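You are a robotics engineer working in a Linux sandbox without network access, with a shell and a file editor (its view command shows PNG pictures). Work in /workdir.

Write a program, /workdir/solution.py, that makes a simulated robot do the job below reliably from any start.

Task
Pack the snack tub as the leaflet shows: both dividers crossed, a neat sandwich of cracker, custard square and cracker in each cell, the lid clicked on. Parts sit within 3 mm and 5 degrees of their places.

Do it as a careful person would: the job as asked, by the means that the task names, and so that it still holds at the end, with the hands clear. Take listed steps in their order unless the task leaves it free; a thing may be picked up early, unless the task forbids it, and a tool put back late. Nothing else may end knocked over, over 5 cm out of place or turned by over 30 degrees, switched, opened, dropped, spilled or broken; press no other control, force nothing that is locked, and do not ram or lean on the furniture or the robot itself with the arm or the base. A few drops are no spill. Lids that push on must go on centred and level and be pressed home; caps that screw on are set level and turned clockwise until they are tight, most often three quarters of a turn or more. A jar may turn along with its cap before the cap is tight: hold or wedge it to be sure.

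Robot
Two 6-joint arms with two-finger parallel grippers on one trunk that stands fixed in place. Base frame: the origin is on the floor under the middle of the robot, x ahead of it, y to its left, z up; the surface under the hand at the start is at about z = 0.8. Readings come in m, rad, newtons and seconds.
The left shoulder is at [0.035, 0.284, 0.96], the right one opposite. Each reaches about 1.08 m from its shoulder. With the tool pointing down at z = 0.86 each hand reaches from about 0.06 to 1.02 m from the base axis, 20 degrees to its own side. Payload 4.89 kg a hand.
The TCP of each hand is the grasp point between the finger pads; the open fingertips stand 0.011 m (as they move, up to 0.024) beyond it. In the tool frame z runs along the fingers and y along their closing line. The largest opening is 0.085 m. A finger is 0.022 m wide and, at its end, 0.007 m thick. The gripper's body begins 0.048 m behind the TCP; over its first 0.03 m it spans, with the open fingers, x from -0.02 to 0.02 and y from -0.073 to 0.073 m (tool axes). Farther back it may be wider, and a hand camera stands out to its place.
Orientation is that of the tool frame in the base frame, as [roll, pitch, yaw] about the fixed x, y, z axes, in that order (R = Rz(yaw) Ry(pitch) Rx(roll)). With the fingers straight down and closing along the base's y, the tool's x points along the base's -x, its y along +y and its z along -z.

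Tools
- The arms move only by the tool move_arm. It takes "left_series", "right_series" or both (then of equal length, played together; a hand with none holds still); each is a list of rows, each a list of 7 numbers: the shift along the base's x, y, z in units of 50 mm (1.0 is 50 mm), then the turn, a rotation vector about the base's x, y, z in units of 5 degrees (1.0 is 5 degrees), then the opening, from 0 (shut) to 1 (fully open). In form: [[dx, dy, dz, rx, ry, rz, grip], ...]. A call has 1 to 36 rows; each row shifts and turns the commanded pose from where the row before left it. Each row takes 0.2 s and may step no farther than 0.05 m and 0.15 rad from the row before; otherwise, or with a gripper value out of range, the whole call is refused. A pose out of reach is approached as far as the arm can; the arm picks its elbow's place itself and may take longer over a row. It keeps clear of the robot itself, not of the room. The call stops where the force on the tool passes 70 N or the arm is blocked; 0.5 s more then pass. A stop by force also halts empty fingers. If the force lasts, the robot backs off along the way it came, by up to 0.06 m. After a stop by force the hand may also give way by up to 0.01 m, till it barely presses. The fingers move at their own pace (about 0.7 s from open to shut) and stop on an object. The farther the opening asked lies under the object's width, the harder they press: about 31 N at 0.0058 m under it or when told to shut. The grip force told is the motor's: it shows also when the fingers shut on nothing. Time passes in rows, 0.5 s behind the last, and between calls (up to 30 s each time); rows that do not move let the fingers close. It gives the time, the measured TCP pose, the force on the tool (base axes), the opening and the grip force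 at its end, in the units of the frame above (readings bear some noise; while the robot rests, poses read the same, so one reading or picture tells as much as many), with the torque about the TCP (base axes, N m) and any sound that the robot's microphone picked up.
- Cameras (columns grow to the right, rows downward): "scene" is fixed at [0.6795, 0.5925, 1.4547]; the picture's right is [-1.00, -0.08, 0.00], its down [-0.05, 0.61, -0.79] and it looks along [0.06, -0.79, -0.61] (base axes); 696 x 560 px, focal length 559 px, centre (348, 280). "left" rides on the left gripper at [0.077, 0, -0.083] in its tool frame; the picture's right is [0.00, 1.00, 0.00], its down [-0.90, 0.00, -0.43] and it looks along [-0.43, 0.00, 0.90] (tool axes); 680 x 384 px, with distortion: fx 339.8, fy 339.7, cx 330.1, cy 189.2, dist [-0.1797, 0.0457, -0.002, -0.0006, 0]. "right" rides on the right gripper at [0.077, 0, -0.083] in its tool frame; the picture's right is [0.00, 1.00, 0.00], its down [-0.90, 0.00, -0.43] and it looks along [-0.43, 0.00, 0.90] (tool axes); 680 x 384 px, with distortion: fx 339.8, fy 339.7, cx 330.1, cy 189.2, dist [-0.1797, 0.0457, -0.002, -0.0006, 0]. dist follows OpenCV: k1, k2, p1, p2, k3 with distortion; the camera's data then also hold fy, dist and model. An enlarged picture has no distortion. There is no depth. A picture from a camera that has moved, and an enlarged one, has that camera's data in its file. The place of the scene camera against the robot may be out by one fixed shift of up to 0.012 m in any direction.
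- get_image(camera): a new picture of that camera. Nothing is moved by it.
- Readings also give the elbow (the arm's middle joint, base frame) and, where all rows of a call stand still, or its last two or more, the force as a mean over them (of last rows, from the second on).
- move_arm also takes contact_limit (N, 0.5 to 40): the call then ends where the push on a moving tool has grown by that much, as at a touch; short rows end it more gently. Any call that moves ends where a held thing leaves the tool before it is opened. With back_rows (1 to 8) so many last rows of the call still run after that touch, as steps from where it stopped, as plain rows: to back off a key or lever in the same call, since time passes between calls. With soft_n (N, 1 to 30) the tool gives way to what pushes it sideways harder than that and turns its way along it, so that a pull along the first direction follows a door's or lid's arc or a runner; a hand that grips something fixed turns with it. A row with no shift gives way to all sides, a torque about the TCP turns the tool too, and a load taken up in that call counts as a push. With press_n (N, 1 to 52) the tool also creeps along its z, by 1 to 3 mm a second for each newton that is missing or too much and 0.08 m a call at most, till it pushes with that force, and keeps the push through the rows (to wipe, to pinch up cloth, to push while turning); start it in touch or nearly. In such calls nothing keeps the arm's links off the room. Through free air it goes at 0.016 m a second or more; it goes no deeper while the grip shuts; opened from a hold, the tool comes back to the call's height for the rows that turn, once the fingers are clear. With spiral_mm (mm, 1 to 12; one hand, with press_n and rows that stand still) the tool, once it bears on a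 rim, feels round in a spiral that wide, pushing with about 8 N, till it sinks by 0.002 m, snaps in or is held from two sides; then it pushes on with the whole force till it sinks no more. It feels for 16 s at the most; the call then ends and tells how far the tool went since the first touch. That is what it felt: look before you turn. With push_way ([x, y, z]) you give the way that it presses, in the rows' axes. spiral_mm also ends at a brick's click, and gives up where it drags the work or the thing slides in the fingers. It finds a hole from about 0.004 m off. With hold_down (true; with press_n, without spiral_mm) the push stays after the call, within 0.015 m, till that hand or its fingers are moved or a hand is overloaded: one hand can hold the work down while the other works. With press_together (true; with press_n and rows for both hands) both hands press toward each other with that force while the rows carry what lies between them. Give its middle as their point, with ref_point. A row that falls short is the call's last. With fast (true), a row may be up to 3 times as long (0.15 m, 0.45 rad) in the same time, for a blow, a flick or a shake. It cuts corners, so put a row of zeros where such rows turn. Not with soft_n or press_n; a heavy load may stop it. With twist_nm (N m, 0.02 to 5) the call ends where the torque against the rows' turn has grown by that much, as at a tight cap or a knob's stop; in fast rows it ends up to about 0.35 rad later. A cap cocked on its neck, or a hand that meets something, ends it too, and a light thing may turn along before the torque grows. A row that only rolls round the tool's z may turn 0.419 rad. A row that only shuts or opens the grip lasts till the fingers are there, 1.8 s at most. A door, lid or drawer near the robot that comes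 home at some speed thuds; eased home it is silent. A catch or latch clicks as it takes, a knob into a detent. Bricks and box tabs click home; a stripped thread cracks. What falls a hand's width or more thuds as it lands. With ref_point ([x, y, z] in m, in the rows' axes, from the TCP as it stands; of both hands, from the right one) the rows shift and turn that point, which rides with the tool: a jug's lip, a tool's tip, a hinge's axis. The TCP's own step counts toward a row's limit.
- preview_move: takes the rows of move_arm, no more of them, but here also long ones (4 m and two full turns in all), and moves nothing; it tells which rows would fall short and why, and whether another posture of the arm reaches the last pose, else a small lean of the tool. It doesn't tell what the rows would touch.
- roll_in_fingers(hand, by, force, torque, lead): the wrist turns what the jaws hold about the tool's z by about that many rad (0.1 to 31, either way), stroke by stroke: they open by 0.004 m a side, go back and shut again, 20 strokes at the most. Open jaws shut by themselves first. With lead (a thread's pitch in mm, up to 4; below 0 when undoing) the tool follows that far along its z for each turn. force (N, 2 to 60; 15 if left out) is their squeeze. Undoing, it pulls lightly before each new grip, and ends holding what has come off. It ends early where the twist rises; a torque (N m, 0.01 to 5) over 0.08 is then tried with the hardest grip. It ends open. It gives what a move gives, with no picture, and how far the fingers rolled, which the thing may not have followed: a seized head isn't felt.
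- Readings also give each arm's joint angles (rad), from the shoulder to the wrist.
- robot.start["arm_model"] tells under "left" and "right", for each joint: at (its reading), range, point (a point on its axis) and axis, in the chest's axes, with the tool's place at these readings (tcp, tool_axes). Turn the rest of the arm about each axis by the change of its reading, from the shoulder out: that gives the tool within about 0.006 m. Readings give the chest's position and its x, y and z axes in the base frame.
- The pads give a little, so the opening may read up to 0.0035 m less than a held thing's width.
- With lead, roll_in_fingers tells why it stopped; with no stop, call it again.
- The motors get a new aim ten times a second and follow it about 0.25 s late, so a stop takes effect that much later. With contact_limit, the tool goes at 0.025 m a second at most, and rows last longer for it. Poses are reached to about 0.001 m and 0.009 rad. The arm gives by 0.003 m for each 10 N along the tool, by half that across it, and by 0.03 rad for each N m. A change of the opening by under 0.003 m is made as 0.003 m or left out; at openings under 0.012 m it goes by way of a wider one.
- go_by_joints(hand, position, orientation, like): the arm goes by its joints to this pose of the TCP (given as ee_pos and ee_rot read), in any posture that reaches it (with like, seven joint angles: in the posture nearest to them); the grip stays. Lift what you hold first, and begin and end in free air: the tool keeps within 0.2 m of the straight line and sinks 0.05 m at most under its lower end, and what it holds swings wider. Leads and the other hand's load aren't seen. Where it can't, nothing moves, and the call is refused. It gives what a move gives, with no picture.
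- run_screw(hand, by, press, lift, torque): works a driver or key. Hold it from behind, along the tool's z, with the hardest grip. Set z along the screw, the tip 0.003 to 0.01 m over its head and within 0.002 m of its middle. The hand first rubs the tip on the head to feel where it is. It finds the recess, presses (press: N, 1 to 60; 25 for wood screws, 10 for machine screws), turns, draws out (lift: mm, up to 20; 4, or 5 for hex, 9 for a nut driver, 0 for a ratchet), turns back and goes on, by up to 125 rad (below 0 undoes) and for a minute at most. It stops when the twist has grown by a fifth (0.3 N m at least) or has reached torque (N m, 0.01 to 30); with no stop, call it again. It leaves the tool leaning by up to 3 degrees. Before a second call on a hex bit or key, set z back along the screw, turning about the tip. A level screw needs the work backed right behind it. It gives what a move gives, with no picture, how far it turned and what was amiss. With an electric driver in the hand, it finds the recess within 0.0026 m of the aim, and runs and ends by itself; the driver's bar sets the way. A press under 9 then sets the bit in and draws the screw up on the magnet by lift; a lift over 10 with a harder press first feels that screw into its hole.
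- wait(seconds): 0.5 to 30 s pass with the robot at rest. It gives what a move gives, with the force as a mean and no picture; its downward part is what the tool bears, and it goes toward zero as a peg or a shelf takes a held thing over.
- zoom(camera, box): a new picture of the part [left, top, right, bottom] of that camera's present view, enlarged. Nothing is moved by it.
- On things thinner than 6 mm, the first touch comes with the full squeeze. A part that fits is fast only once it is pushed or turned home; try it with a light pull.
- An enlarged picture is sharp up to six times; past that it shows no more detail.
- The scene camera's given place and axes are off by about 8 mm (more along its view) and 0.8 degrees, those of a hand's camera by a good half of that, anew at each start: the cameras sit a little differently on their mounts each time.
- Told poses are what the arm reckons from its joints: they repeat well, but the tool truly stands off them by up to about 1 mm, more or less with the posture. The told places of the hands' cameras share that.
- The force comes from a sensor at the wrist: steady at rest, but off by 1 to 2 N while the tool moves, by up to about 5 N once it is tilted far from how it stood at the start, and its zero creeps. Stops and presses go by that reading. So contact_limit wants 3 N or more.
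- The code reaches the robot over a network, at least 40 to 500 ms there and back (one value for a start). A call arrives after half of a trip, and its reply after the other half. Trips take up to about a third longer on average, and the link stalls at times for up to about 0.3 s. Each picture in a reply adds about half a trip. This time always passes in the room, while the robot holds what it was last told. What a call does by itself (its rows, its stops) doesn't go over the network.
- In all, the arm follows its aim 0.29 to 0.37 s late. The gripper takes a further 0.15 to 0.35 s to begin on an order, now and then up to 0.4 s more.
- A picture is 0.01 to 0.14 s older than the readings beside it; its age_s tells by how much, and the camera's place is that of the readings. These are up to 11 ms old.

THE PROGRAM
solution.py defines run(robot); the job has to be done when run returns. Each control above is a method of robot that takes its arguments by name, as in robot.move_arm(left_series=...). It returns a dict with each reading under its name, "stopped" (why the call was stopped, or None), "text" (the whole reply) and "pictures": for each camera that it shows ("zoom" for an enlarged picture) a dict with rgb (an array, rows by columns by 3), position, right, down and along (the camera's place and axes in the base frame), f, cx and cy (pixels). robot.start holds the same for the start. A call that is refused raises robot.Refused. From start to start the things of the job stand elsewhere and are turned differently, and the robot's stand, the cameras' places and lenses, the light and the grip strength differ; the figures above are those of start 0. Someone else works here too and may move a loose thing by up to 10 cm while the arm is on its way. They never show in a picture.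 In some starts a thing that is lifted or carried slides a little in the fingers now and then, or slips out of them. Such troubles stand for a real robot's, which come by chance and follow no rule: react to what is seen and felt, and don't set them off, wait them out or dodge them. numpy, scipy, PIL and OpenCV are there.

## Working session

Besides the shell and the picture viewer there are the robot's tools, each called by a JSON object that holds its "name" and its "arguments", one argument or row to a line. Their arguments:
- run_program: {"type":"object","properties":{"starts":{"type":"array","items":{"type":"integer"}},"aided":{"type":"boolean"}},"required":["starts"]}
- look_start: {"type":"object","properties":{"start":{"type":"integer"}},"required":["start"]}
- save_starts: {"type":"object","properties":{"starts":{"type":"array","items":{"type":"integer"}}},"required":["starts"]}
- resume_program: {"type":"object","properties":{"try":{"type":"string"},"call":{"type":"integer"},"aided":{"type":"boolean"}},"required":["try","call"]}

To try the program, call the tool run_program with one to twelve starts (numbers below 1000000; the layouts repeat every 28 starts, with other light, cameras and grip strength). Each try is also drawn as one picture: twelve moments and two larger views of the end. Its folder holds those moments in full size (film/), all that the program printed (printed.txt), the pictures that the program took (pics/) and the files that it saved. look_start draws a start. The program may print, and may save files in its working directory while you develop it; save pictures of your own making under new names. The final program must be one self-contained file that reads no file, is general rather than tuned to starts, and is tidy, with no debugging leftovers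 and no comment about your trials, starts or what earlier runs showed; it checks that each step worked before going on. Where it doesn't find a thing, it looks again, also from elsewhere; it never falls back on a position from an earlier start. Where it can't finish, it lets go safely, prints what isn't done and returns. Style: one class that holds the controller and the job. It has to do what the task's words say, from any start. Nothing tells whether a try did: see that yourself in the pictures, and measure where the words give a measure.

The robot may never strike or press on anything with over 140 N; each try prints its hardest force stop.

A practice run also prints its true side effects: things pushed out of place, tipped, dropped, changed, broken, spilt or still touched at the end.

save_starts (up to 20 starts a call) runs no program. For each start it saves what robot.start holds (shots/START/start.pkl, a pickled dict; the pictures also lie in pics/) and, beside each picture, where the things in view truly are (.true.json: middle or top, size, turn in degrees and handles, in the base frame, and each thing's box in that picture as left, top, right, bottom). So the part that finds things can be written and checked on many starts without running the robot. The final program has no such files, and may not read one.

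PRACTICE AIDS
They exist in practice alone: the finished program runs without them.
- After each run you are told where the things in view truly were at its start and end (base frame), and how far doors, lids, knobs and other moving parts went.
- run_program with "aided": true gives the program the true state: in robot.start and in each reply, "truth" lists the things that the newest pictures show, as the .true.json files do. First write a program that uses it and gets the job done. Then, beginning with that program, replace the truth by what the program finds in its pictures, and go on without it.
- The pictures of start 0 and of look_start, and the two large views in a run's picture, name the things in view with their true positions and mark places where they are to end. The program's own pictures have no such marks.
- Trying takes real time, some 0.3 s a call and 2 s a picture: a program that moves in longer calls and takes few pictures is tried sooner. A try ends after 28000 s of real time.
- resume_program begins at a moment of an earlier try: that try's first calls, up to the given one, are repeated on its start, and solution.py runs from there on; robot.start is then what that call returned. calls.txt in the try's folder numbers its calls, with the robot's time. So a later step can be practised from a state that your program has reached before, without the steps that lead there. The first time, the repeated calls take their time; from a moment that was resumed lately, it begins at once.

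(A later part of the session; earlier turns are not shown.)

```bash
cd /workdir; cat src/d_plan.py; sed -n 1,260p src/e_job.py
```

```text
# ---------------------------------------------------------------- reach

ARM_BASE = {"right": np.array([0.06, -0.42, 0.96]), "left": np.array([0.06, 0.42, 0.96])}
LONGEST_SPAN = 0.808
WIDEST_YAW = 128.0
CAMERA = pose_of([0.077, 0.0, -0.083], turn("y", -25.486) @ turn("z", 90))


def span(hand, positions, rotation):
    """How far upper arm and forearm must span for the tool to stand at each position."""
    along = rotation[:, 2]
    wrist = np.asarray(positions) - 0.242 * along - ARM_BASE[hand]
    aside = np.arcsin(0.134 / np.hypot(wrist[..., 0], wrist[..., 1])) * (1 if hand == "right" else -1)
    heading = np.arctan2(wrist[..., 1], wrist[..., 0]) - aside
    ahead = np.stack([np.cos(heading), np.sin(heading), 0 * heading], -1)
    link = np.cross(along, np.cross(UP, ahead))
    wrist = wrist - 0.1 * link / np.linalg.norm(link, axis=-1, keepdims=True)
    return np.hypot((wrist * ahead).sum(-1), wrist[..., 2])


def reaches(hand, tool):
    return abs(tool_yaw(tool)) < WIDEST_YAW and span(hand, tool[:3, 3], tool[:3, :3]) <= LONGEST_SPAN


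def drawn_in(hand, tool):
    """The pose, moved toward the arm's base as far as it is out of reach."""
    inward = (ARM_BASE[hand] - tool[:3, 3]) * [1, 1, 0]
    while (excess := span(hand, tool[:3, 3], tool[:3, :3]) - LONGEST_SPAN - 0.002) > 0:
        tool = shifted(tool, inward / np.linalg.norm(inward) * (excess + 0.0002))
    return tool


def viewpoint(target, yaw, lean, distance, roll=0.0):
    """The tool pose whose camera looks at the target from that distance."""
    camera = pose_of(target, tool_rotation(yaw, lean, roll) @ CAMERA[:3, :3])
    return camera @ pose_of([0, 0, -distance]) @ inverse(CAMERA)


# ---------------------------------------------------------------- places and grasps

RIM_Z = TABLE_Z + TUB.size[2]
TUB_FLOOR, TUB_WALL, RIB_HEIGHT = 0.0036, 0.003, 0.022
FINGER_DEPTH = 0.0384
LEANS = (0.0, 5.0, 10.0, 15.0, 20.0)
ROUGH_LEANS = (30.0, -10.0, -20.0, -30.0, -40.0, -50.0, -60.0)
HANDLE = np.array([0.071, 0.014, 0.016])
RACK = part("rack", (0.340, 0.135, 0.014))
SLAT = part("slat", (0.038, RACK.size[1], RACK.size[2]))
SLAT_PLACES = (-0.135, -0.045, 0.045, 0.135)
TABLE = part("table", (4.0, 4.0, 0.1)), pose_of([0, 0, TABLE_Z - 0.05])
HAND_BOXES = [((-0.020, 0, -0.078), (0.020, 0.073, -0.048)), ((-0.045, 0, -0.250), (0.045, 0.060, -0.078)),
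              ((0.030, 0, -0.120), (0.100, 0.025, -0.068))]
WALLS = [(part("wall", (TUB.size[axis], TUB_WALL, TUB.size[2])),
          flat_pose(0, 0, 0, 90 * axis) @ pose_of([0, side * (TUB.size[1 - axis] - TUB_WALL) / 2, 0]))
         for axis in (0, 1) for side in (1, -1)]
WALLS += [(part("floor", (*TUB.size[:2], TUB_FLOOR)), pose_of([0, 0, (TUB_FLOOR - TUB.size[2]) / 2]))]


def place_in_tub(kind, x, y, over_floor, yaw):
    """A part's place in the tub's frame. The fingers close along the place's y."""
    return flat_pose(x, y, TUB_FLOOR + over_floor + (kind.size[2] - TUB.size[2]) / 2, yaw)


CELLS = [(x, y) for y in (0.036, -0.036) for x in (-0.0485, 0.0485)]
LAYERS = [(CRACKER, 0.0), (CUSTARD, CRACKER.size[2]), (CRACKER, CRACKER.size[2] + CUSTARD.size[2])]
STEPS = [(LONG, place_in_tub(LONG, 0, 0, 0, 0)), (SHORT, place_in_tub(SHORT, 0, 0, 0, 90))]
STEPS += [(kind, place_in_tub(kind, x, y, height, 90)) for kind, height in LAYERS for x, y in CELLS]
STEPS += [(LID, place_in_tub(LID, 0, 0, 0.034, 0))]


def grasp(tips, yaw, lean, width, ready, squeezes, release, cost=0.0):
    """tool: the tool's pose in the part's frame; then the openings before, in and after the grip."""
    tool = pose_of(tips, tool_rotation(yaw, lean)) @ pose_of([0, 0, -tip_length(width)])
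    return SimpleNamespace(tool=tool, width=width, ready=ready, squeezes=squeezes, release=release,
                           cost=cost + abs(lean) / 10)


def grasps(kind, rough=False):
    """The ways to hold a part; its symmetric turns come on top. Rough ones only serve to move it aside."""
    half = kind.size / 2
    for lean in LEANS + ROUGH_LEANS * rough:
        corner = 0.011 * np.sin(np.radians(abs(lean)))
        if kind is CRACKER or kind is CUSTARD:
            width = kind.size[1]
            squeezes = (0.0575,) if kind is CRACKER else np.arange(0.0554, 0.051, -0.0005)
            heights = [(0.0003 + corner / 2, 0.0), (0.0008 + corner, 0.6)] if kind is CRACKER else [(0.002 + corner, 0.0)]
            for height, dear in heights + [(half[2] - corner, 1.0), (2 * half[2] - 0.0035, 3.0)] * rough:
                for along in (0.0,) + (0.01, -0.01, 0.02, -0.02) * rough:
                    for room, cost in ((0.0085, 0.0), (0.0045, 0.5)):
                        yield grasp([along, 0, height - half[2]], 0, lean, width, width + room, squeezes,
                                    width + 0.003, cost + dear + 100 * abs(along))
        elif kind is LID:
            yield grasp([0, 0, corner + 0.002 + half[2]], 90, lean, HANDLE[0], MAX_OPENING, (0.0,), 0.080)
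        elif kind.thin:
            # Held off its middle, so that the camera sees the near end and the fingers miss the crossing.
            yield grasp([-0.030 if kind is LONG else -0.020, 0, 0.001], 0, lean, kind.size[1], 0.022, (0.0,), 0.016)
        else:
            for yaw, wall in ((0, half[1] - TUB_WALL / 2), (90, half[0] - TUB_WALL / 2)):
                for side in (1, -1):
                    for along in (0.0, 0.035, -0.035):
                        tips = turn("z", yaw) @ [along, side * wall, half[2] - 0.016]
                        yield grasp(tips, yaw, lean, TUB_WALL, 0.022, (0.0,), 0.018, 20 * abs(along) + yaw / 300)


def turns_of(pose, period):
    return [pose @ flat_pose(0, 0, 0, angle) for angle in np.arange(0, 360, period)]


def underside(kind, pose):
    return apply(pose, box_corners(-kind.size / 2, kind.size / 2))[:, 2].min()


def top_of(kind, pose):
    return 2 * pose[2, 3] - underside(kind, pose) + HANDLE[2] * (kind is LID)


def over_rim(kind, pose):
    """The part's pose just clear of the tub's rim."""
    return shifted(pose, UP * max(RIM_Z + 0.005 - underside(kind, pose), 0.0))


def way_in(kind, start, goal, tub):
    """Shifts from the goal to the waypoints by which food comes to its cell, square over a long wall."""
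    (x, y), (goal_x, goal_y) = (apply(inverse(tub), pose[:3, 3])[:2] for pose in (start, goal))
    if kind.period > 90.0 or flat_gap(kind, goal, TUB, tub) > 0 or flat_gap(kind, start, TUB, tub) < 0:
        return []
    side = np.sign(y if abs(y) > 0.04 else apply(inverse(tub), ARM_BASE["right"])[1]) * (TUB.size[1] / 2 + 0.05)
    spots = [(x, side)] * bool(y / side < 1) + [(goal_x, side)]
    return [tub[:3, :2] @ [a - goal_x, b - goal_y] for a, b in spots]


def next_offset(misses):
    """The likeliest sideways offset of a groove, given the offsets at which it was missed."""
    offsets = np.linspace(-0.004, 0.004, 81)
    belief = np.exp(-0.5 * (offsets / 0.0013) ** 2)
    for miss in misses:
        belief *= 1 - 0.9 * np.exp(-0.5 * ((offsets - miss) / 0.0007) ** 4)
    return offsets[belief.argmax()]


def hand_points(opening):
    """Points all through the fingers, the gripper's body and its camera, in the tool's frame."""
    points = np.concatenate([np.stack(np.meshgrid(*np.linspace(low, high, 6).T), -1).reshape(-1, 3)
                             for low, high in finger_boxes(opening) + HAND_BOXES])
    return np.concatenate([points, points * [1, -1, 1]])


def clearance(points, solids):
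    return min([0.02] + [distance_to(kind, pose, points).min() for kind, pose in solids])


def rim_points(kind, pose, margin=0.0):
    """Points all round a part's outline, at the height of its middle."""
    corners = footprint(kind, pose, margin)
    points = np.linspace(corners, np.roll(corners, 1, 0), 12).reshape(-1, 2)
    return np.column_stack([points, np.full(len(points), pose[2, 3])])


def flat_gap(kind, pose, other_kind, other):
    """The gap between two parts as seen from above; below zero where they overlap."""
    a, b = flat_pose(*pose[:2, 3], 0, yaw_of(pose)), flat_pose(*other[:2, 3], 0, yaw_of(other))
    return min(distance_to(other_kind, b, rim_points(kind, a)).min(), distance_to(kind, a, rim_points(other_kind, b)).min())


def packing_effort(hand, tub, shifts):
    """For the tub moved by each shift, how much the tool must lean to get to all its places."""
    needs = []
    for kind, place in STEPS[:6] + STEPS[-1:]:
        need = np.full(len(shifts), np.inf)
        for goal in turns_of(over_rim(kind, tub @ place), 180):
            for hold in grasps(kind):
                tool = goal @ hold.tool
                if abs(tool_yaw(tool)) < WIDEST_YAW - 8:
                    within = span(hand, tool[:3, 3] + shifts, tool[:3, :3]) < LONGEST_SPAN - 0.006
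                    need[within] = np.minimum(need[within], hold.cost)
        needs.append(need)
    return np.max(needs, 0) + np.mean(needs, 0)


# ---------------------------------------------------------------- the robot

PACKER, HELPER = "right", "left"
PARTS = (TUB, LID, CRACKER, CUSTARD, LONG, SHORT)
BENCH = (np.array([0.45, -0.80]), np.array([1.08, 0.45]))
PARKED = {"right": (0.46, -0.50, 1.08), "left": (0.46, 0.50, 1.08)}
OVERVIEW = {"right": [(0.62, -0.10, 0), (0.82, -0.12, 12), (0.82, -0.45, 12), (0.60, -0.45, 0)],
            "left": [(0.62, 0.15, 0), (0.82, 0.15, 12)]}
CALIBRATION_VIEWS = [(0, -25, 0.20, 0), (0, 0, 0.24, 0), (80, -10, 0.22, 0), (40, -15, 0.30, 15),
                     (0, 15, 0.30, 0), (-40, -15, 0.30, -15), (-80, -10, 0.22, 0)]
STEEP_VIEWS = [(80, -15), (70, -8), (50, 0), (25, 0), (25, 10), (25, 20)]
SLANTED_VIEWS = [(100, 10), (80, 10), (60, 10), (40, 15)]
TRAVEL_Z = 0.885
STEEPEST_TOOL = 45.0
ATTEMPTS = 8
WRIST_SENSOR = 0.15
TOUCH_FORCE, TOUCH_TORQUE = 2.0, 0.07
NUDGES = [(reach * x, reach * y, reach * y) for reach in (0.001, 0.002, 0.003)
          for x, y in ((0, 1), (0, -1), (1, 0), (-1, 0), (1, 1), (-1, -1), (1, -1), (-1, 1))]


class SnackPacker:
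    """The arms' controller and the packing job.

    All poses are kept as the hand cameras see them. A LookupError means that a thing is not
    where or as it was thought to be and is answered by looking again; a RuntimeError ends the job.
    """

    def __init__(self, robot):
        self.robot, self.reply = robot, robot.start
        self.hands = {name: SimpleNamespace(tool=self.told_pose(name), opening=MAX_OPENING, load=None,
                                            seat=None, rise=0.0, white=np.ones(3, np.float32))
                      for name in ARM_BASE}
        self.known = {kind.name: [] for kind in PARTS}
        self.fixtures = {}
        self.tub_views = []
        self.packed = []
        self.failed_grasps = []
        self.stray = None
        self.clicked = False

    # ------------------------------------------------------------ moving

    def told_pose(self, hand):
        rotation = Rotation.from_euler("xyz", self.reply[hand + "_ee_rot"]).as_matrix()
        return pose_of(self.reply[hand + "_ee_pos"], rotation)

    def tool(self, hand):
        """Where the tool stands: as the last picture told it, and moved by the rows since."""
        return self.hands[hand].tool

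    def play(self, hand, rows, **options):
        """Plays rows of shifts and turns; True if they ran to their end."""
        arm = self.hands[hand]
        for first in range(0, len(rows), 36):
            batch = np.array(rows[first:first + 36])
            series = np.column_stack([batch[:, :3] / 0.05, np.degrees(batch[:, 3:]) / 5,
                                      np.full(len(batch), arm.opening / MAX_OPENING)])
            self.reply = self.robot.move_arm(**{hand + "_series": series.tolist()}, **options)
            if self.reply["stopped"]:
                arm.tool = shifted(self.told_pose(hand), arm.rise * UP)
                return False
            for row in batch:
                arm.tool = twisted(arm.tool, row)
        return True

    def glide(self, hand, *poses, step=0.04, **options):
        """Runs the tool along straight lines through the poses, in whole steps of the arm's
        resolution; True if it arrived."""
        rows, at = [], self.tool(hand)
        for goal in poses:
            start, twist = at, np.round(twist_between(at, goal) / RESOLUTION) * RESOLUTION
            count = max(np.linalg.norm(twist[:3]) / step, np.linalg.norm(twist[3:]) / min(0.13, 5 * step), 1)
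            for share in np.linspace(0, 1, int(np.ceil(count)) + 1)[1:]:
                next_pose = drawn_in(hand, twisted(start, share * twist))
                rows.append(twist_between(at, next_pose))
                at = next_pose
        return self.play(hand, rows + [np.zeros(6)], **options)

    def move(self, hand, *poses, **options):
        if not self.glide(hand, *poses, **options):
            raise LookupError("the arm was stopped: " + str(self.reply["stopped"]))

    def travel(self, hand, goal, height=TRAVEL_Z, **options):
        """Goes up, over and down; wide turns are made nearer to the robot and never through its back."""
        start = self.tool(hand)
        if gap(start, goal) < 0.01 and abs(tool_yaw(goal) - tool_yaw(start)) < 10:
            return self.move(hand, goal, **options)
        way = [shifted(pose, UP * max(height - pose[2, 3], 0.0)) for pose in (start, goal)]
        swing = tool_yaw(goal) - tool_yaw(start)
        if abs(swing) > 100:
            way.insert(1, pose_of((way[0][:3, 3] + way[1][:3, 3]) / 2 - [0.05, 0, 0], turn("z", swing / 2) @ start[:3, :3]))
        return self.move(hand, *way, goal, **options)

    def set_opening(self, hand, opening):
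        """Moves the fingers alone and gives the opening that they came to."""
        self.hands[hand].opening = opening
        for _ in range(3):
            if self.play(hand, [np.zeros(6)]):
                break
        return self.reply[hand + "_gripper_width"]

    def park(self, hand):
        self.travel(hand, pose_of(PARKED[hand], tool_rotation(0)), 1.05)

    def take_turn(self, hand):
        """Clears the other arm out of this one's way."""
        other = HELPER if hand == PACKER else PACKER
        if np.linalg.norm(self.tool(other)[:3, 3] - PARKED[other]) > 0.02:
            self.park(other)

    # ------------------------------------------------------------ seeing

    def look(self, hand):
        """A new view from the hand. It also renews the pose of the tool and of what it holds."""
        arm = self.hands[hand]
        picture = self.robot.get_image(camera=hand)["pictures"][hand]
        view = make_view(picture, np.eye(4) if arm.seat is None else arm.seat, arm.rise)
        view.rgb /= arm.white
        view.screens = [(kind, tub @ place) for kind, place in self.packed[:2] for tub in self.known[TUB.name]]
        arm.tool = view.told @ inverse(CAMERA)
        hide_fingers(view, arm.tool, self.reply[hand + "_gripper_width"], 16 if arm.seat is None else 5)
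        if arm.load:
            self.measure_load(view, arm.tool, arm.load)
        return view

    def measure_load(self, view, tool, load):
        """Fits the held part: first as the pads must have set it, then as it may have slid in them."""
        kind, pose = load.kind, tool @ load.pose
        if kind.thin or kind is TUB:
            fit = fit_pose([view], kind, pose, freedom(y=0.002, yaw=0.02))
            pose = fit.pose if fit.support > 0.8 else pose
        elif kind is LID:
            fit = fit_pose([view], on_any_ground(kind), pose, freedom(0.002, 0.003, yaw=0.02))
            slid = fit_pose([view], on_any_ground(kind), pose, freedom(0.002, 0.01, 0.005, 0.1, yaw=0.02), (0, 0.008, 0.01))
            pose = slid.pose if slid.strength > fit.strength + 0.12 else fit.pose
        else:
            fit = fit_pose([view], on_any_ground(kind), pose, freedom(x=0.003))
            along = fit_pose([view], on_any_ground(kind), pose, freedom(x=0.01), (0.008, 0, 0))
            down = fit_pose([view], on_any_ground(kind), shifted(pose, -0.005 * UP), freedom(z=0.01), (0, 0, 0.006))
            if along.strength > fit.strength + 0.12:
                fit = along
            if down.strength > fit.strength + 0.07 and (pose - down.pose)[2, 3] > 0.0018:
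                fit = down
            if fit is down or fit is along: print("   slid?", kind.name, ((inverse(pose) @ fit.pose)[:3, 3] * 1e3).round(1), round(fit.strength, 2))
            pose = fit.pose if fit.strength > 0.2 else pose
        load.pose = inverse(tool) @ pose
        hide_part(view, kind, pose)

    def look_round(self, hand, target, distance, slanted=False):
        """Two views of a point from opposite sides, as steep as the arm's reach allows, or three slanted ones."""
        heading = np.degrees(np.arctan2(*(target - ARM_BASE[hand])[1::-1]))
        if not self.hands[hand].load:
            self.hands[hand].opening = MAX_OPENING
        for swing, lean in SLANTED_VIEWS if slanted else STEEP_VIEWS:
            poses = [viewpoint(target, np.clip(heading + side * swing, -120, 120), lean, distance)
                     for side in (-1, 1) + (0,) * slanted]
            if all(gap(pose, drawn_in(hand, pose)) < 0.015 for pose in poses):
                break
        views = []
        for pose in sorted(poses, key=lambda pose: abs(tool_yaw(pose) - tool_yaw(self.tool(hand)))):
            self.travel(hand, pose)
            views.append(self.look(hand))
        return views

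    def scan(self, hand, count=None, yaw=0.0):
        self.take_turn(hand)
        views = []
        for x, y, lean in OVERVIEW[hand][:count]:
            self.travel(hand, pose_of([x, y, 1.08], tool_rotation(yaw, lean)))
            views.append(self.look(hand))
        return views

    def calibrate(self, hand):
        """Finds the camera's white point and seat, and the table's height, from views of the crackers."""
        arm = self.hands[hand]
        for count, yaw in ((2, 0), (None, 30), (None, -30)):
            arm.white = np.ones(3, np.float32)
            views = self.scan(hand, count, yaw)
            arm.white = table_colour(views)
            for view in views:
                view.rgb /= arm.white
            crackers = [pose[:3, 3] for _, pose in propose(views, CRACKER, CRACKER.top, *BENCH, least=0.5)]
            if len(crackers) < 4:
                continue
            middle = np.mean(sorted(crackers, key=lambda spot: np.linalg.norm(spot - ARM_BASE[hand]))[:4], 0)
            middle[2] = CRACKER.top
            views = []
            for yaw, lean, distance, roll in CALIBRATION_VIEWS:
                self.travel(hand, viewpoint(middle, yaw, lean, distance, roll))
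                views.append(self.look(hand))
            solved = solve_seat(views, middle)
            heights = solved.points[abs(solved.points[:, 2] - CRACKER.top) < 0.006, 2] if solved else []
            if len(heights) > 15:
                arm.seat, arm.rise = solved.seat, CRACKER.top - np.median(heights)
                return
        raise RuntimeError(f"the {hand} camera could not be calibrated")

    def survey(self, attempt):
        """Looks over the whole bench, from another side at each attempt, and lists what lies on it."""
        for hand, arm in self.hands.items():
            if arm.seat is None:
                self.calibrate(hand)
        yaw = (0, 30, -30)[attempt % 3]
        views = self.scan(HELPER, yaw=yaw) + self.scan(PACKER, yaw=yaw)
        self.notice(views, TUB, *BENCH)
        for view in views:
            hide_part(view, TUB, self.tub, 4)
        for kind in PARTS[1:]:
            self.known[kind.name] = []
            stands = [at[:2, 3] for at in self.fixture(STAND) + self.known[LONG.name]]
            if not (kind.thin and stands and self.notice(views, kind, stands[0] - 0.1, stands[0] + 0.1)):
                self.notice(views, kind, *BENCH)
            for view in views if kind is LONG and self.known[LONG.name] else ():
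                hide_part(view, LONG, self.known[LONG.name][0])
        self.find_fixtures(views)

    def fixture(self, kind):
        return [pose for other, pose in self.fixtures.values() if other is kind]

    def find_fixtures(self, views):
        """The board by its colour; the rack and the stand by what they carry."""
        def box_round(kind, points):
            (x, y), size, yaw = cv2.minAreaRect(np.float32(points))
            self.fixtures[kind.name] = kind, flat_pose(x, y, TABLE_Z + kind.size[2] / 2, yaw + 90 * (size[1] > size[0]))

        grid = plane_grid(*BENCH, 0.002, BOARD.top)
        blue = (mosaic(views, [likeness(view, BOARD) for view in views], grid)[0] > 0.6).astype(np.uint8)
        blue = cv2.morphologyEx(blue, cv2.MORPH_OPEN, np.ones((3, 3)))
        count, labels, stats, _ = cv2.connectedComponentsWithStats(cv2.dilate(blue, np.ones((15, 15))))
        if count > 1:
            largest = labels == 1 + stats[1:, cv2.CC_STAT_AREA].argmax()
            box_round(BOARD, grid[largest & (blue > 0)][:, :2])
        racked = [pose for pose in self.known[CRACKER.name] if abs(pose[2, 3] - CRACKER.top + 0.003) < 0.007]
        if len(racked) > 6 and not self.fixture(RACK):
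            box_round(RACK, np.concatenate([footprint(CRACKER, pose) for pose in racked]))
        dividers = [footprint(kind, pose) for kind in (LONG, SHORT) for pose in self.known[kind.name]]
        if dividers and not self.fixture(STAND):
            box_round(STAND, np.concatenate(dividers))

    def packed_poses(self, kind):
        return [self.tub @ place for other, place in self.packed if other is kind]

    def count_left(self, kind):
        return kind.count - len(self.packed_poses(kind))

    def notice(self, views, kind, low, high):
        """Renews the list of loose parts of one kind from what the views show of an area."""
        def is_packed(pose):
            return any(gap(pose, at) < 0.015 and pose[2, 3] < at[2, 3] + 0.0025 for at in self.packed_poses(kind))

        def should_show(pose):
            inside = (pose[:2, 3] > low + 0.01).all() and (pose[:2, 3] < high - 0.01).all()
            return inside and any(in_sight(view, kind, pose) > 0.9 for view in views)

        left = self.count_left(kind)
        last = self.tub if kind is TUB and self.known[TUB.name] else None
        found = [pose for pose in detect(views, kind, low, high, last) if kind.period > 90.0 or not is_packed(pose)][:left]
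```

```bash
cd /workdir; sed -n 261,784p src/e_job.py | head -290
```

```text
        unseen = [pose for pose in self.known[kind.name]
                  if not should_show(pose) and all(gap(pose, other) > 0.04 for other in found)]
        if found and last is not None:
            found = [min(turns_of(found[0], 180), key=lambda pose: abs(wrap(yaw_of(pose) - yaw_of(last))))]
        self.known[kind.name] = (found + unseen)[:left]
        return found

    def locate(self, hand, kind, guess):
        """Measures the part nearest to a guessed pose from close views; looks farther if need be."""
        near = 0.19 if kind.size[0] < 0.1 else 0.24
        for distance in (near, near, 0.33, near):
            target = guess[:3, 3]
            views = self.look_round(hand, target, distance)
            if kind.thin:
                for view in views:
                    hide_part(view, TUB, self.tub, 4)
            found = self.notice(views, kind, target[:2] - 0.13, target[:2] + 0.13)
            pose = min(found, key=lambda pose: gap(pose, guess), default=None)
            there = pose is not None and gap(pose, guess) < 0.03
            if kind is not TUB and not kind.thin and not (there and fit_pose(views, kind, pose, freedom()).support > 0.85):
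                views += self.look_round(hand, target, near + 0.05, slanted=True)
                fallen = self.find_fallen(views, kind, guess, pose if there else None)
                if fallen is not None:
                    return fallen, views
            if there and distance == near:
                if kind is TUB:
                    self.tub_views = views
                return pose, views
            guess = guess if pose is None else pose
        raise LookupError(f"no {kind.name} is where one was seen")

    def find_fallen(self, views, kind, guess, doubtful):
        """The pose of a part that lies aslant near the guess, if it fits better than a doubtful one."""
        others = [pose for pose in self.known[kind.name] if pose is not doubtful and pose is not guess]
        fit = search_fallen(views, kind, guess[:3, 3], self.solids(kind, guess), others + self.packed_poses(kind))
        print("  fallen?", kind.name, fit and (fit.pose[:3, 3].round(4), round(tilt_of(fit.pose)), round(fit.support, 2)))
        if not fit or fit.support < (0.6 if doubtful is None else fit_loose(views, kind, doubtful).support):
            return None
        self.known[kind.name] = ([fit.pose] + others)[:self.count_left(kind)]
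        return fit.pose

    @property
    def tub(self):
        if not self.known[TUB.name]:
            raise LookupError("the tub is not in sight")
        return self.known[TUB.name][0]

    def track_tub(self, hand, view):
        """Checks the tub in a view and finds it anew if it was moved. True if it stayed."""
        fit = fit_pose([view], TUB, self.tub, freedom(0.001, 0.001, yaw=0.01))
        if fit.support > 0.6 and gap(fit.pose, self.tub) < 0.0015:
            self.known[TUB.name] = [fit_pose(self.tub_views + [view], TUB, self.tub, LEVEL).pose]
            return True
        self.locate(hand, TUB, self.tub)
        return False

    def obstacles(self, kind, pose):
        """All that stands on the table, except the part at that pose."""
        loose = [(other, at) for other in PARTS for at in self.known[other.name] if other is not kind or gap(at, pose) > 0.01]
        return loose + list(self.fixtures.values())

    def solids(self, kind, pose):
        """The table and the boxes that make up the obstacles near a part."""
        boxes = [(other, at) for other, at in self.obstacles(kind, pose) if other is not TUB and other is not RACK]
        boxes += [(other, self.tub @ place) for other, place in WALLS * (kind is not TUB) + self.packed]
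        boxes += [(SLAT, rack @ pose_of([x, 0, 0])) for rack in self.fixture(RACK) for x in SLAT_PLACES]
        return [TABLE] + [(other, at) for other, at in boxes if gap(at, pose) < 0.15 + other.size[0] / 2 + kind.size[0] / 2]

    # ------------------------------------------------------------ handling

    def choose_grasp(self, hand, kind, pose, goal, rough=False):
        """The best grasp that reaches both the part and its goal, with the part's turn for it."""
        solids = self.solids(kind, pose)
        beside = [(other, at) for other, at in solids if top_of(other, at) > pose[2, 3] - kind.size[2] / 2 + 0.003]
        least, choice = np.inf, None
        for hold in sorted(grasps(kind, rough), key=lambda hold: hold.cost):
            if hold.cost > least:
                break
            points = hand_points(hold.ready)
            ends = [end @ hold.tool for end in turns_of(goal, 180) if reaches(hand, self.hover(kind, end) @ hold.tool)]
            if not ends or rough and min(clearance(apply(end, points), self.solids(kind, goal)) for end in ends) < -0.001:
                continue
            for start in turns_of(pose, kind.period):
                tool = start @ hold.tool
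                if not reaches(hand, shifted(tool, 0.012 * UP)) or tilt_of(tool) > STEEPEST_TOOL:
                    continue
                closing = hand_points(hold.width)
                if min(clearance(apply(tool, fingers), solids) for fingers in (points, closing)) < (-0.002 if rough else -0.0005):
                    continue
                cost = hold.cost + min(abs(tool_yaw(end) - tool_yaw(tool)) for end in ends) / 200
                cost += 600 * max(0.005 - clearance(apply(tool, points), beside), 0.0) + max(tilt_of(tool) - 20, 0) / 10
                cost += 2 * sum((abs(twist_between(tool, failed)) < [0.004] * 3 + [0.12] * 3).all() for failed in self.failed_grasps)
                if kind.thin:
                    cost += 0.6 * (tool[:2, 0] @ (self.tub - pose)[:2, 3] < 0)
                if cost < least:
                    least, choice = cost, (start, hold)
        return choice

    def hover(self, kind, goal):
        """Where a part waits over its goal: clear of the rim if that goal is in the tub."""
        if kind is not TUB and flat_gap(kind, goal, TUB, self.tub) < 0:
            return over_rim(kind, goal)
        return shifted(goal, 0.008 * UP)

    def grip(self, hand, kind, hold):
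        """Closes on a part. Soft food is closed on from near by, and no harder than it takes to hold it."""
        for squeeze in hold.squeezes:
            if kind is CUSTARD:
                self.set_opening(hand, squeeze + 0.0032)
            width = self.set_opening(hand, squeeze)
            if self.reply[hand + "_gripper_force"] > 1.4:
                break
        if abs(width - hold.width + 0.001) > 0.004 or not self.holds(hand):
            raise LookupError(f"the fingers closed to {width * 1000:.0f} mm on the {kind.name}")

    def pick(self, hand, kind, views, pose, hold):
        """Takes a measured part, checking on the way down that it is still there."""
        arm = self.hands[hand]
        arm.opening = hold.ready
        self.failed_grasps.append(pose @ hold.tool)
        self.stray = self.stray if kind is TUB else pose
        for height in (0.035, 0.006 + kind.size[2] / 2 if kind.period == 90.0 else 0.020):
            tool = pose @ hold.tool @ pose_of([0, 0, -height])
            if height > 0.03:
                self.travel(hand, tool, max(TRAVEL_Z, top_of(kind, pose) + 0.045))
            else:
                self.move(hand, tool, step=0.005, contact_limit=4)
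            view = self.look(hand)
            if fit_pose([view], kind, pose, freedom(0.003, 0.003, yaw=0.03)).support < 0.55:
                raise LookupError(f"the {kind.name} has moved")
            views = views + [view]
            pose = (fit_pose(views, kind, pose, LEVEL) if kind.thin or kind is TUB else fit_loose(views, kind, pose)).pose
        tool = pose @ hold.tool
        self.move(hand, tool @ pose_of([0, 0, -height]))
        if not self.glide(hand, tool, step=0.003, contact_limit=5) and (inverse(self.tool(hand)) @ tool)[2, 3] > 0.0035:
            raise LookupError(f"the fingers met something on their way to the {kind.name}")
        self.grip(hand, kind, hold)
        centred = inverse(hold.tool)
        centred[[0, 2], 3] = (inverse(self.tool(hand)) @ pose)[[0, 2], 3]
        arm.load = SimpleNamespace(kind=kind, pose=centred, hold=hold, origin=pose)
        if kind is not TUB:
            self.known[kind.name] = [other for other in self.known[kind.name] if gap(other, pose) > 0.02]
        self.move(hand, shifted(self.tool(hand), (0.006 if kind is TUB else 0.014) * UP), step=0.005)
        if not self.holds(hand):
            raise LookupError(f"the {kind.name} slipped out of the fingers")
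        self.failed_grasps.pop()
        self.look(hand)

    def tool_for(self, hand, goal):
        """The tool pose that sets the held part at the goal, or at its half turn if that is handier."""
        load, yaw = self.hands[hand].load, tool_yaw(self.tool(hand))
        tools = [end @ inverse(load.pose) for end in turns_of(goal, 180)]
        rise = self.hover(load.kind, goal)[:3, 3] - goal[:3, 3]

        def cost(tool):
            excess = max(span(hand, tool[:3, 3] + rise, tool[:3, :3]) - LONGEST_SPAN, 0.0)
            return abs(tool_yaw(tool) - yaw) + 1e5 * excess + 1e4 * (abs(tool_yaw(tool)) > WIDEST_YAW + 5)

        return min(tools, key=cost)

    def carry(self, hand, goal):
        """Brings the held part over its goal, no higher than what is in its way asks."""
        load = self.hands[hand].load
        kind = load.kind
        end = shifted(self.tool_for(hand, goal), (self.hover(kind, goal) - goal)[:3, 3])
        legs = [shifted(end, shift) for shift in way_in(kind, self.tool(hand) @ load.pose, goal, self.tub)]
        for leg in legs + [end]:
            tool = self.tool(hand)
            start, swing = tool @ load.pose, tool_yaw(leg) - tool_yaw(tool)
            way = [flat_pose(*(start + share * (leg @ load.pose - start))[:3, 3], yaw_of(start) + share * swing)
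                   for share in np.linspace(0, 1, 12)]
            tops = [top_of(other, at) for other, at in self.obstacles(kind, start)
                    if any(flat_gap(kind, pose, other, at) < (0.004 if kind is TUB else 0.03) for pose in way)]
            margin = 0.006 if kind is TUB else 0.021 if kind.thin else 0.012
            height = max(tops + [TABLE_Z]) + margin + tool[2, 3] - underside(kind, start)
            if leg is not end or kind.thin:
                leg = shifted(leg, (max(height, tool[2, 3]) - leg[2, 3]) * UP)
            self.travel(hand, leg, height, step=0.025)

    def line_up(self, hand, place):
        """Holds the part over its place in the tub till a view shows the two in line."""
        load = self.hands[hand].load
        for attempt in range(8):
            view = self.look(hand)
            if not self.track_tub(hand, view):
                self.carry(hand, self.tub @ place)
                continue
            if load.kind.thin:
                load.pose = load.pose @ pose_of([end_offset(view, load.kind, self.tool(hand) @ load.pose), 0, 0])
            goal = self.tub @ place
            tool = shifted(self.tool_for(hand, goal), (self.hover(load.kind, goal) - goal)[:3, 3])
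            miss = abs(twist_between(self.tool(hand), tool) / RESOLUTION)
            if np.delete(miss, 2).max() < 0.6 + 0.1 * attempt and miss[2] < 2:
                return
            self.move(hand, tool, step=0.005)
        raise LookupError(f"the {load.kind.name} doesn't come into line with the tub")

    def height_over(self, hand, goal):
        return (self.tool(hand) @ self.hands[hand].load.pose - goal)[2, 3]

    def feel(self, hand, depth=0.0):
        """Goes down that far and rests; gives the upward force and the pitching torque at the wrist."""
        if not self.play(hand, [np.array([0, 0, -depth, 0, 0, 0])] + [np.zeros(6)] * 4):
            raise LookupError("the arm was stopped: " + str(self.reply["stopped"]))
        axes = self.tool(hand)[:3, :3]
        force, torque = self.reply[hand + "_wrist_force"] @ axes, self.reply[hand + "_torque"] @ axes
        return np.array([self.reply[hand + "_mean force"][2], torque[1] + WRIST_SENSOR * force[0]])

    def sink(self, hand, depth, force_limit=TOUCH_FORCE, torque_limit=np.inf):
        """Feels its way down by millimetres, that far at most. Once the held part comes to bear,
        it stops and gives the rise in force and torque; else it gives None."""
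        free = [self.feel(hand), self.feel(hand)]
        for _ in range(round(depth / RESOLUTION[2])):
            for down in (RESOLUTION[2], 0.0):
                felt = self.feel(hand, down)
                force, torque = felt - np.median(free, 0)
                if force < force_limit and abs(torque) < torque_limit:
                    free.append(felt)
                    break
            else:
                return force, torque
        return None

    def work_in(self, hand, goal, low_enough):
        """Lowers the held part toward its goal; True if it got low enough. Where it catches, it is
        lifted a little and set over. The torque tells which end of a divider has caught."""
        load = self.hands[hand].load
        half, thin = load.kind.size[0] / 2, load.kind.thin
        goal = self.tool_for(hand, goal) @ load.pose
        aim, misses, nudges = np.zeros(3), {1: [], -1: []}, iter(np.diff([(0, 0, 0)] + NUDGES, axis=0))
        for _ in NUDGES:
            depth = self.height_over(hand, goal) - low_enough + (0.002 if thin else 0.009)
            bearing = self.sink(hand, depth, torque_limit=TOUCH_TORQUE if thin else np.inf)
            height = self.height_over(hand, goal)
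            if bearing is None or height < low_enough:
                return True
            force, torque = bearing
            ends = (1, -1) if abs(torque) < 0.03 * force else (-1,) if torque > 0 else (1,)
            print("  caught at", round(height, 4), round(force, 1), round(torque, 3), (aim * 1e3).round(1))
            if thin and abs(height - RIB_HEIGHT) < 0.004:
                for end in ends:
                    misses[end].append(apply(inverse(goal) @ self.tool(hand) @ load.pose, [end * half, 0, 0])[1])
                    aim[end] = next_offset(misses[end])
            elif thin and height > RIB_HEIGHT and len(ends) == 1:
                aim[0] -= 0.0005 * ends[0]
            else:
                aim += next(nudges)
            aside = flat_pose(aim[0], (aim[1] + aim[-1]) / 2, height + 0.003, np.degrees((aim[1] - aim[-1]) / (2 * half)))
            lifted = shifted(self.tool(hand), 0.003 * UP)
            self.move(hand, lifted, lifted, goal @ aside @ inverse(load.pose), step=0.001)
        return False

    def let_go(self, hand, opening):
        """Opens the fingers, and notes where the part that they held was last."""
        arm = self.hands[hand]
        if arm.load and arm.load.kind is not TUB:
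            x, y, z = (self.tool(hand) @ arm.load.pose)[:3, 3]
            self.stray = flat_pose(x, y, min(z, TABLE_Z + 0.02), 0)
        arm.load = None
        self.set_opening(hand, opening)

    def release(self, hand):
        """Lets go and lifts the fingers straight out."""
        arm = self.hands[hand]
        self.let_go(hand, arm.load.hold.release)
        tool = self.tool(hand)
        self.move(hand, shifted(tool, 0.012 * UP), step=0.004)
        self.move(hand, shifted(tool, max(TRAVEL_Z - tool[2, 3], 0.03) * UP), step=0.012)

    def set_down(self, hand, goal):
        """Puts the held part on the table, the rack or the stand."""
        kind = self.hands[hand].load.kind
        self.carry(hand, goal)
        self.look(hand)
        if kind.thin:
            self.work_in(hand, goal, 0.004)
        self.glide(hand, self.tool_for(hand, goal), step=0.002, contact_limit=4)
        self.release(hand)
        self.known[kind.name] = [goal] + self.known[kind.name][:kind.count - 1]

    # ------------------------------------------------------------ the job

    def better_spot(self, tub):
        """A free spot, and a grasp to get the tub there, where the arm reaches its cells with less effort."""
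        staying = packing_effort(PACKER, tub, np.zeros((1, 3)))[0]
        if self.packed and np.isfinite(staying):
            return None
        obstacles = self.obstacles(TUB, tub)
        ground = cv2.convexHull(np.float32(np.concatenate([footprint(kind, pose) for kind, pose in obstacles + [(TUB, tub)]])))
        shifts = plane_grid((-0.2, -0.2), (0.2, 0.2), 0.005, 0.0).reshape(-1, 3)
```

```bash
cd /workdir; sed -n 551,784p src/e_job.py; cat tools/devtail.py
```

```text
        spots = []
        for angle in range(-90, 90, 5):
            turned = tub @ flat_pose(0, 0, 0, angle)
            costs = packing_effort(PACKER, turned, shifts) + 0.7 + 8 * np.linalg.norm(shifts, axis=1) + abs(angle) / 150
            spots += [(cost, turned, shift) for cost, shift in zip(costs, shifts) if np.isfinite(cost)]
        for cost, turned, shift in sorted(spots, key=lambda spot: spot[0]):
            if cost > staying:
                return None
            goal = shifted(turned, shift)
            if all(cv2.pointPolygonTest(ground, tuple(corner), True) > -0.01 for corner in footprint(TUB, goal)) \
                    and all(flat_gap(TUB, goal, kind, pose) > (0.016 if kind is CUSTARD else 0.008)
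                            for kind, pose in obstacles if gap(goal, pose) < 0.13 + kind.size[0]):
                choice = self.choose_grasp(PACKER, TUB, tub, goal)
                if choice:
                    return goal, choice
        if not np.isfinite(staying):
            raise LookupError("the tub can't be brought within reach")
        return None

    def make_tub_reachable(self):
        """Shifts and turns the tub, if need be, so that the arm gets to all its cells."""
        tub, views = self.locate(PACKER, TUB, self.tub)
        spot = self.better_spot(tub)
        if spot:
            goal, choice = spot
            self.pick(PACKER, TUB, views, *choice)
            self.set_down(PACKER, goal)
            self.locate(PACKER, TUB, goal)
        if not self.packed:
            # The far cells come first, so that nothing is carried over a finished layer.
            self.known[TUB.name] = [max(turns_of(self.tub, 180), key=lambda pose: pose[0, 1])]

    def move_to_rack(self, hand, kind, views, pose):
        """Lays a part that can't go straight to its place on the rack, in the packing arm's reach.
        False if this hand has no way to."""
        others = [(other, at) for other, at in self.obstacles(kind, pose) if other is not RACK]
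        height = (RACK.size[2] + kind.size[2]) / 2
        if kind is LID:
            spots = [flat_pose(along, 0, height, 0) for along in (0.0, -0.03, 0.03, -0.06, 0.06)]
        else:
            spots = [flat_pose(x, y, height, 90) for x in SLAT_PLACES[:3] for y in (0.035, -0.035)]
        goals = [max(turns_of(rack, 180), key=lambda at: at[1, 0]) @ spot for rack in self.fixture(RACK) for spot in spots]
        for goal in goals:
            if gap(goal, pose) > 0.01 and all(flat_gap(kind, goal, other, at) > 0.004 for other, at in others):
                choice = self.choose_grasp(hand, kind, pose, goal, rough=True)
                if choice:
                    self.pick(hand, kind, views, *choice)
                    self.set_down(hand, goal)
                    return True
        return False

    def next_guess(self, kind):
        """Where to look for the next part: the one nearest to the tub goes first."""
        known, stray, self.stray = self.known[kind.name], self.stray, None
        if stray is not None and len(known) < self.count_left(kind) and all(gap(stray, pose) > 0.02 for pose in known):
            return stray
        guesses = known or [shifted(stand, 0.014 * UP) for stand in self.fixture(STAND) if kind.thin]
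        if not guesses:
            raise LookupError(f"no {kind.name} is in sight")
        return min(guesses, key=lambda pose: flat_gap(kind, pose, TUB, self.tub))

    def fetch(self, kind, place):
        """Takes a part of this kind with a hand that can bring it to its place, and names that hand."""
        for _ in range(3):
            guess = self.next_guess(kind)
            able = [hand for hand in ARM_BASE if self.choose_grasp(hand, kind, guess, self.tub @ place)]
            nearest = sorted(ARM_BASE, key=lambda hand: np.linalg.norm(guess[:3, 3] - ARM_BASE[hand]) + 0.1 * (hand == HELPER))
            for hand in able + [hand for hand in nearest if hand not in able]:
                self.take_turn(hand)
                if hand == HELPER and hand in able:
                    self.locate(hand, TUB, self.tub)
                guess, views = self.locate(hand, kind, guess)
                choice = (hand == PACKER or hand in able) and self.choose_grasp(hand, kind, guess, self.tub @ place)
                if choice:
                    self.pick(hand, kind, views, *choice)
                    return hand
                if not kind.thin and self.move_to_rack(hand, kind, views, guess):
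                    break
            else:
                break
        raise LookupError(f"the fingers can't get at the {kind.name}")

    def gauge_divider(self, hand, goal):
        """Touches the rim with each end in turn, which shows how the divider hangs in the fingers."""
        load = self.hands[hand].load
        ends = np.array([[way * (load.kind.size[0] / 2 - 0.004), 0, -load.kind.size[2] / 2] for way in (1, -1)])
        level = shifted(self.tool_for(hand, goal), (self.hover(load.kind, goal) - goal)[:3, 3])
        sags, lift = [], 0.016
        for end in ends:
            tool = shifted(level, (level @ load.pose)[:3, 0] * np.sign(end[0]) * 0.008 + lift * UP)
            self.move(hand, shifted(self.tool(hand), (tool - self.tool(hand))[2, 3] * UP), tool, step=0.01)
            if not self.sink(hand, lift + 0.022, 2 * TOUCH_FORCE, TOUCH_TORQUE):
                raise LookupError(f"the {load.kind.name} doesn't meet the rim")
            sags.append(apply(self.tool(hand) @ load.pose, end)[2] - RIM_Z + 0.0003)
            lift = abs(sags[0]) + 0.002
        print("   sags", np.round(sags, 4))
        self.move(hand, shifted(self.tool(hand), (max(sags) - sags[1] + 0.006) * UP), step=0.01)
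        pitch = np.degrees((sags[0] - sags[1]) / (2 * ends[0, 0])) * (np.ptp(sags) > 0.002)
        load.pose = load.pose @ pose_of([0, 0, -np.mean(sags)], turn("y", pitch))

    def insert_divider(self, hand, kind, place):
        """Works the divider into its grooves and pushes it down to the floor."""
        self.carry(hand, self.tub @ place)
        self.gauge_divider(hand, self.tub @ place)
        self.line_up(hand, place)
        goal = self.tub @ place
        if not self.work_in(hand, goal, RIB_HEIGHT - 0.006 if kind is LONG else 0.010):
            raise LookupError(f"the {kind.name} doesn't find its grooves")
        pushed = self.sink(hand, self.height_over(hand, goal) + 0.002, 6.0)
        print("  pushed", pushed, self.height_over(hand, goal))
        if self.height_over(hand, goal) > 0.003:
            raise LookupError(f"the {kind.name} doesn't go down")
        self.release(hand)

    def lay_food(self, hand, kind, place):
        """Lowers the part to its place, but no deeper than the fingers' links clear the rim."""
        self.carry(hand, self.tub @ place)
        self.line_up(hand, place)
        goal = self.tub @ place
        links = apply(self.tool_for(hand, goal), [[x, 0, tip_length(kind.size[1]) - FINGER_DEPTH] for x in (-0.01, 0.01)])
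        end = max(RIM_Z - links[:, 2].min(), 0.0)
        self.move(hand, shifted(self.tool(hand), (0.009 - self.height_over(hand, goal)) * UP), step=0.002, contact_limit=4)
        touched = self.sink(hand, self.height_over(hand, goal) - end)
        print("   touch", touched, round(self.height_over(hand, goal), 4))
        if self.height_over(hand, goal) > max(end + 0.002, 0.004):
            self.stray = goal
            raise LookupError(f"something lies in the {kind.name}'s place")
        self.release(hand)

    def close_lid(self, hand, kind, place):
        """Nests the lid on the rim, presses it home and tries it with a light pull."""
        goal = self.tub @ place
        self.carry(hand, goal)
        for _ in range(2):
            self.look(hand)
            self.move(hand, shifted(self.tool_for(hand, goal), 0.015 * UP), step=0.005)
        bare = self.feel(hand)[0]
        if not self.work_in(hand, goal, 0.005) or self.height_over(hand, goal) < -0.002:
            raise LookupError("the lid doesn't nest on the tub")
        nested = self.tool(hand)
        for _ in range(20):
            force = self.feel(hand, 0.002)[0] - bare
            if "snap" in str(self.reply.get("heard")) or force > 45:
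                break
        print("   pressed", force, self.reply.get("heard"))
        self.move(hand, shifted(nested, 0.002 * UP), step=0.003)
        weight = bare - self.feel(hand)[0]
        print("   weight", weight)
        self.move(hand, shifted(nested, -0.002 * UP), step=0.001)
        if weight < 1.0:
            raise LookupError("the lid hasn't clicked on")
        self.clicked = True
        self.release(hand)

    def sits_right(self, kind, place):
        """Looks into the tub: True if the part is at its place. Else any that lies there is listed as loose."""
        before = self.tub
        self.take_turn(PACKER)
        if kind is LID:
            off = inverse(self.tub @ place) @ self.locate(PACKER, LID, self.tub @ place)[0] if self.clicked else None
            if off is not None: print("Lid off", (off[:3, 3] * 1e3).round(1), round(tilt_of(off), 1))
            return self.clicked and abs(off[2, 3]) < 0.004 and tilt_of(off) < 2
        tub, views = self.locate(PACKER, TUB, self.tub)
        goal = tub @ place
        if kind.thin:
            fit = fit_pose(views, kind, goal, freedom(y=0.005, z=0.003, pitch=0.03, yaw=0.05))
            found = [fit.pose] if fit.support > 0.6 else []
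        else:
            found = self.notice(views, kind, tub[:2, 3] - 0.12, tub[:2, 3] + 0.12)
        for pose in found:
            off = inverse(goal) @ pose
            if gap(pose, goal) < 0.02:
                print(kind.name, place[:2, 3], "off", (off[:3, 3] * 1e3).round(1), round(wrap(yaw_of(off), kind.period), 1),
                      round(tilt_of(off), 1), "tub moved", ((inverse(before) @ self.tub)[:2, 3] * 1e3).round(1))
            if gap(pose, goal) < 0.0025 and -0.0045 < off[2, 3] < 0.0025 and max(abs(wrap(yaw_of(off), kind.period)), tilt_of(off)) < 4:
                self.stray = None
                self.known[kind.name] = [other for other in self.known[kind.name] if other is not pose]
                return True
        return False

    def holds(self, hand):
        return self.reply[hand + "_gripper_force"] > 0.7 and self.reply[hand + "_gripper_width"] > 0.001

    def empty_hands(self):
        """Puts back what a hand still holds and lifts both hands clear."""
        for hand, arm in self.hands.items():
            if arm.load and self.holds(hand):
                self.move(hand, shifted(self.tool(hand), max(TRAVEL_Z + 0.015 - self.tool(hand)[2, 3], 0) * UP), step=0.004)
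                self.set_down(hand, arm.load.origin)
            else:
                self.let_go(hand, min(self.reply[hand + "_gripper_width"] + 0.005, MAX_OPENING))
                self.move(hand, shifted(self.tool(hand), max(TRAVEL_Z - self.tool(hand)[2, 3], 0) * UP), step=0.008)

    def pack(self, kind, place):
        """One step of the leaflet, tried again till the part is seen to sit right."""
        put = self.insert_divider if kind.thin else self.close_lid if kind is LID else self.lay_food
        for attempt in range(ATTEMPTS):
            try:
                if attempt or not self.packed:
                    self.empty_hands()
                    self.survey(attempt)
                    self.make_tub_reachable()
                if attempt and self.sits_right(kind, place):
                    return
                put(self.fetch(kind, place), kind, place)
                if self.sits_right(kind, place):
                    return
                print(f"Looking again: the {kind.name} doesn't sit right.")
            except LookupError as trouble:
                print(f"Looking again: {trouble}.")
        raise RuntimeError(f"the {kind.name} could not be put in its place")

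    def give_up(self, reason):
        """Lets go safely and tells what is left to do."""
        for step in (self.empty_hands, self.empty_hands, lambda: self.park(PACKER)):
            with suppress(LookupError, self.robot.Refused):
                step()
        left = ", ".join(kind.name for kind, _ in STEPS[len(self.packed):])
        print(f"Stopped: {reason}. Not packed: {left or 'nothing'}.")

    def run(self):
        try:
            for kind, place in STEPS:
                self.pack(kind, place)
                self.packed.append((kind, place))
            self.park(PACKER)
        except (RuntimeError, LookupError, self.robot.Refused) as reason:
            self.give_up(reason)
        else:
            print("The tub is packed and its lid is on.")


def run(robot):
    SnackPacker(robot).run()


# ---- development harness ----
import pickle as _pk, traceback as _tb, time as _time
_LOG = []
_print0, _OUT = print, []
def print(*a, **k):
    line = ' '.join(map(str, a)); _OUT.append('%d %s' % (len(_LOG) - 1, line))
    if line[:1].isupper() or line.startswith('  File') or globals().get('LOUD'): _print0(len(_LOG) - 1, line.replace('the commanded pose is now the measured one', '')[:150])
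class _Recorder:
    def __init__(self, robot):
        self._r, self.start, self.Refused = robot, robot.start, robot.Refused
        _LOG.append(dict(call='start', args={}, reply=robot.start, notes=[]))
    def __getattr__(self, name):
        fn = getattr(self._r, name)
        def call(**kw):
            reply = fn(**kw)
            import sys
            f, st = sys._getframe(1), []
            while f:
                if 'self' in f.f_locals and f.f_code.co_name not in ('call', 'play', 'glide', 'wrapped'): st.append(f.f_code.co_name)
                f = f.f_back
            _LOG.append(dict(call=name, args=kw, reply=reply, stack=st[::-1], notes=[]))
            return reply
        return call
_fit0, _view0 = fit_pose, make_view
def make_view(*a, **k):
    v = _view0(*a, **k); v.index = len(_LOG) - 1; return v
def fit_pose(views, kind, pose, freedom, shift=0.0, swing=0.0):
    import sys
    r = _fit0(views, kind, pose, freedom, shift, swing)
    if _LOG: _LOG[-1]['notes'].append(dict(by=sys._getframe(1).f_code.co_name, kind=kind.name, views=[v.index for v in views], prior=pose, freedom=freedom, shift=shift, swing=swing, pose=r.pose, support=r.support, seen=r.seen, strength=r.strength, growth=r.growth))
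    return r
_look0 = SnackPacker.look
def _look(self, hand):
    n = len(_LOG); arm = self.hands[hand]
    try: return _look0(self, hand)
    finally:
        if len(_LOG) > n: _LOG[n]['state'] = dict(seat=arm.seat, rise=arm.rise, white=arm.white, width=self.reply[hand + '_gripper_width'], load=None if not arm.load else (arm.load.kind.name, arm.load.pose, arm.load.hold.tool), known={k: list(v) for k, v in self.known.items()}, fixtures=[(k.name, p) for k, p in self.fixtures.values()])
SnackPacker.look = _look
_run0 = run
def run(robot):
    try:
        (globals().get('experiment') or _run0)(_Recorder(robot))
    except Exception:
        _print0(*[l for l in _tb.format_exc().splitlines() if l.startswith("  File") or not l.startswith(" ")][-3:], sep="\n")
    finally:
        open('out.txt', 'w').write('\n'.join(_OUT) + '\n')
        with open('log.pkl', 'wb') as f: _pk.dump(_LOG, f)
```

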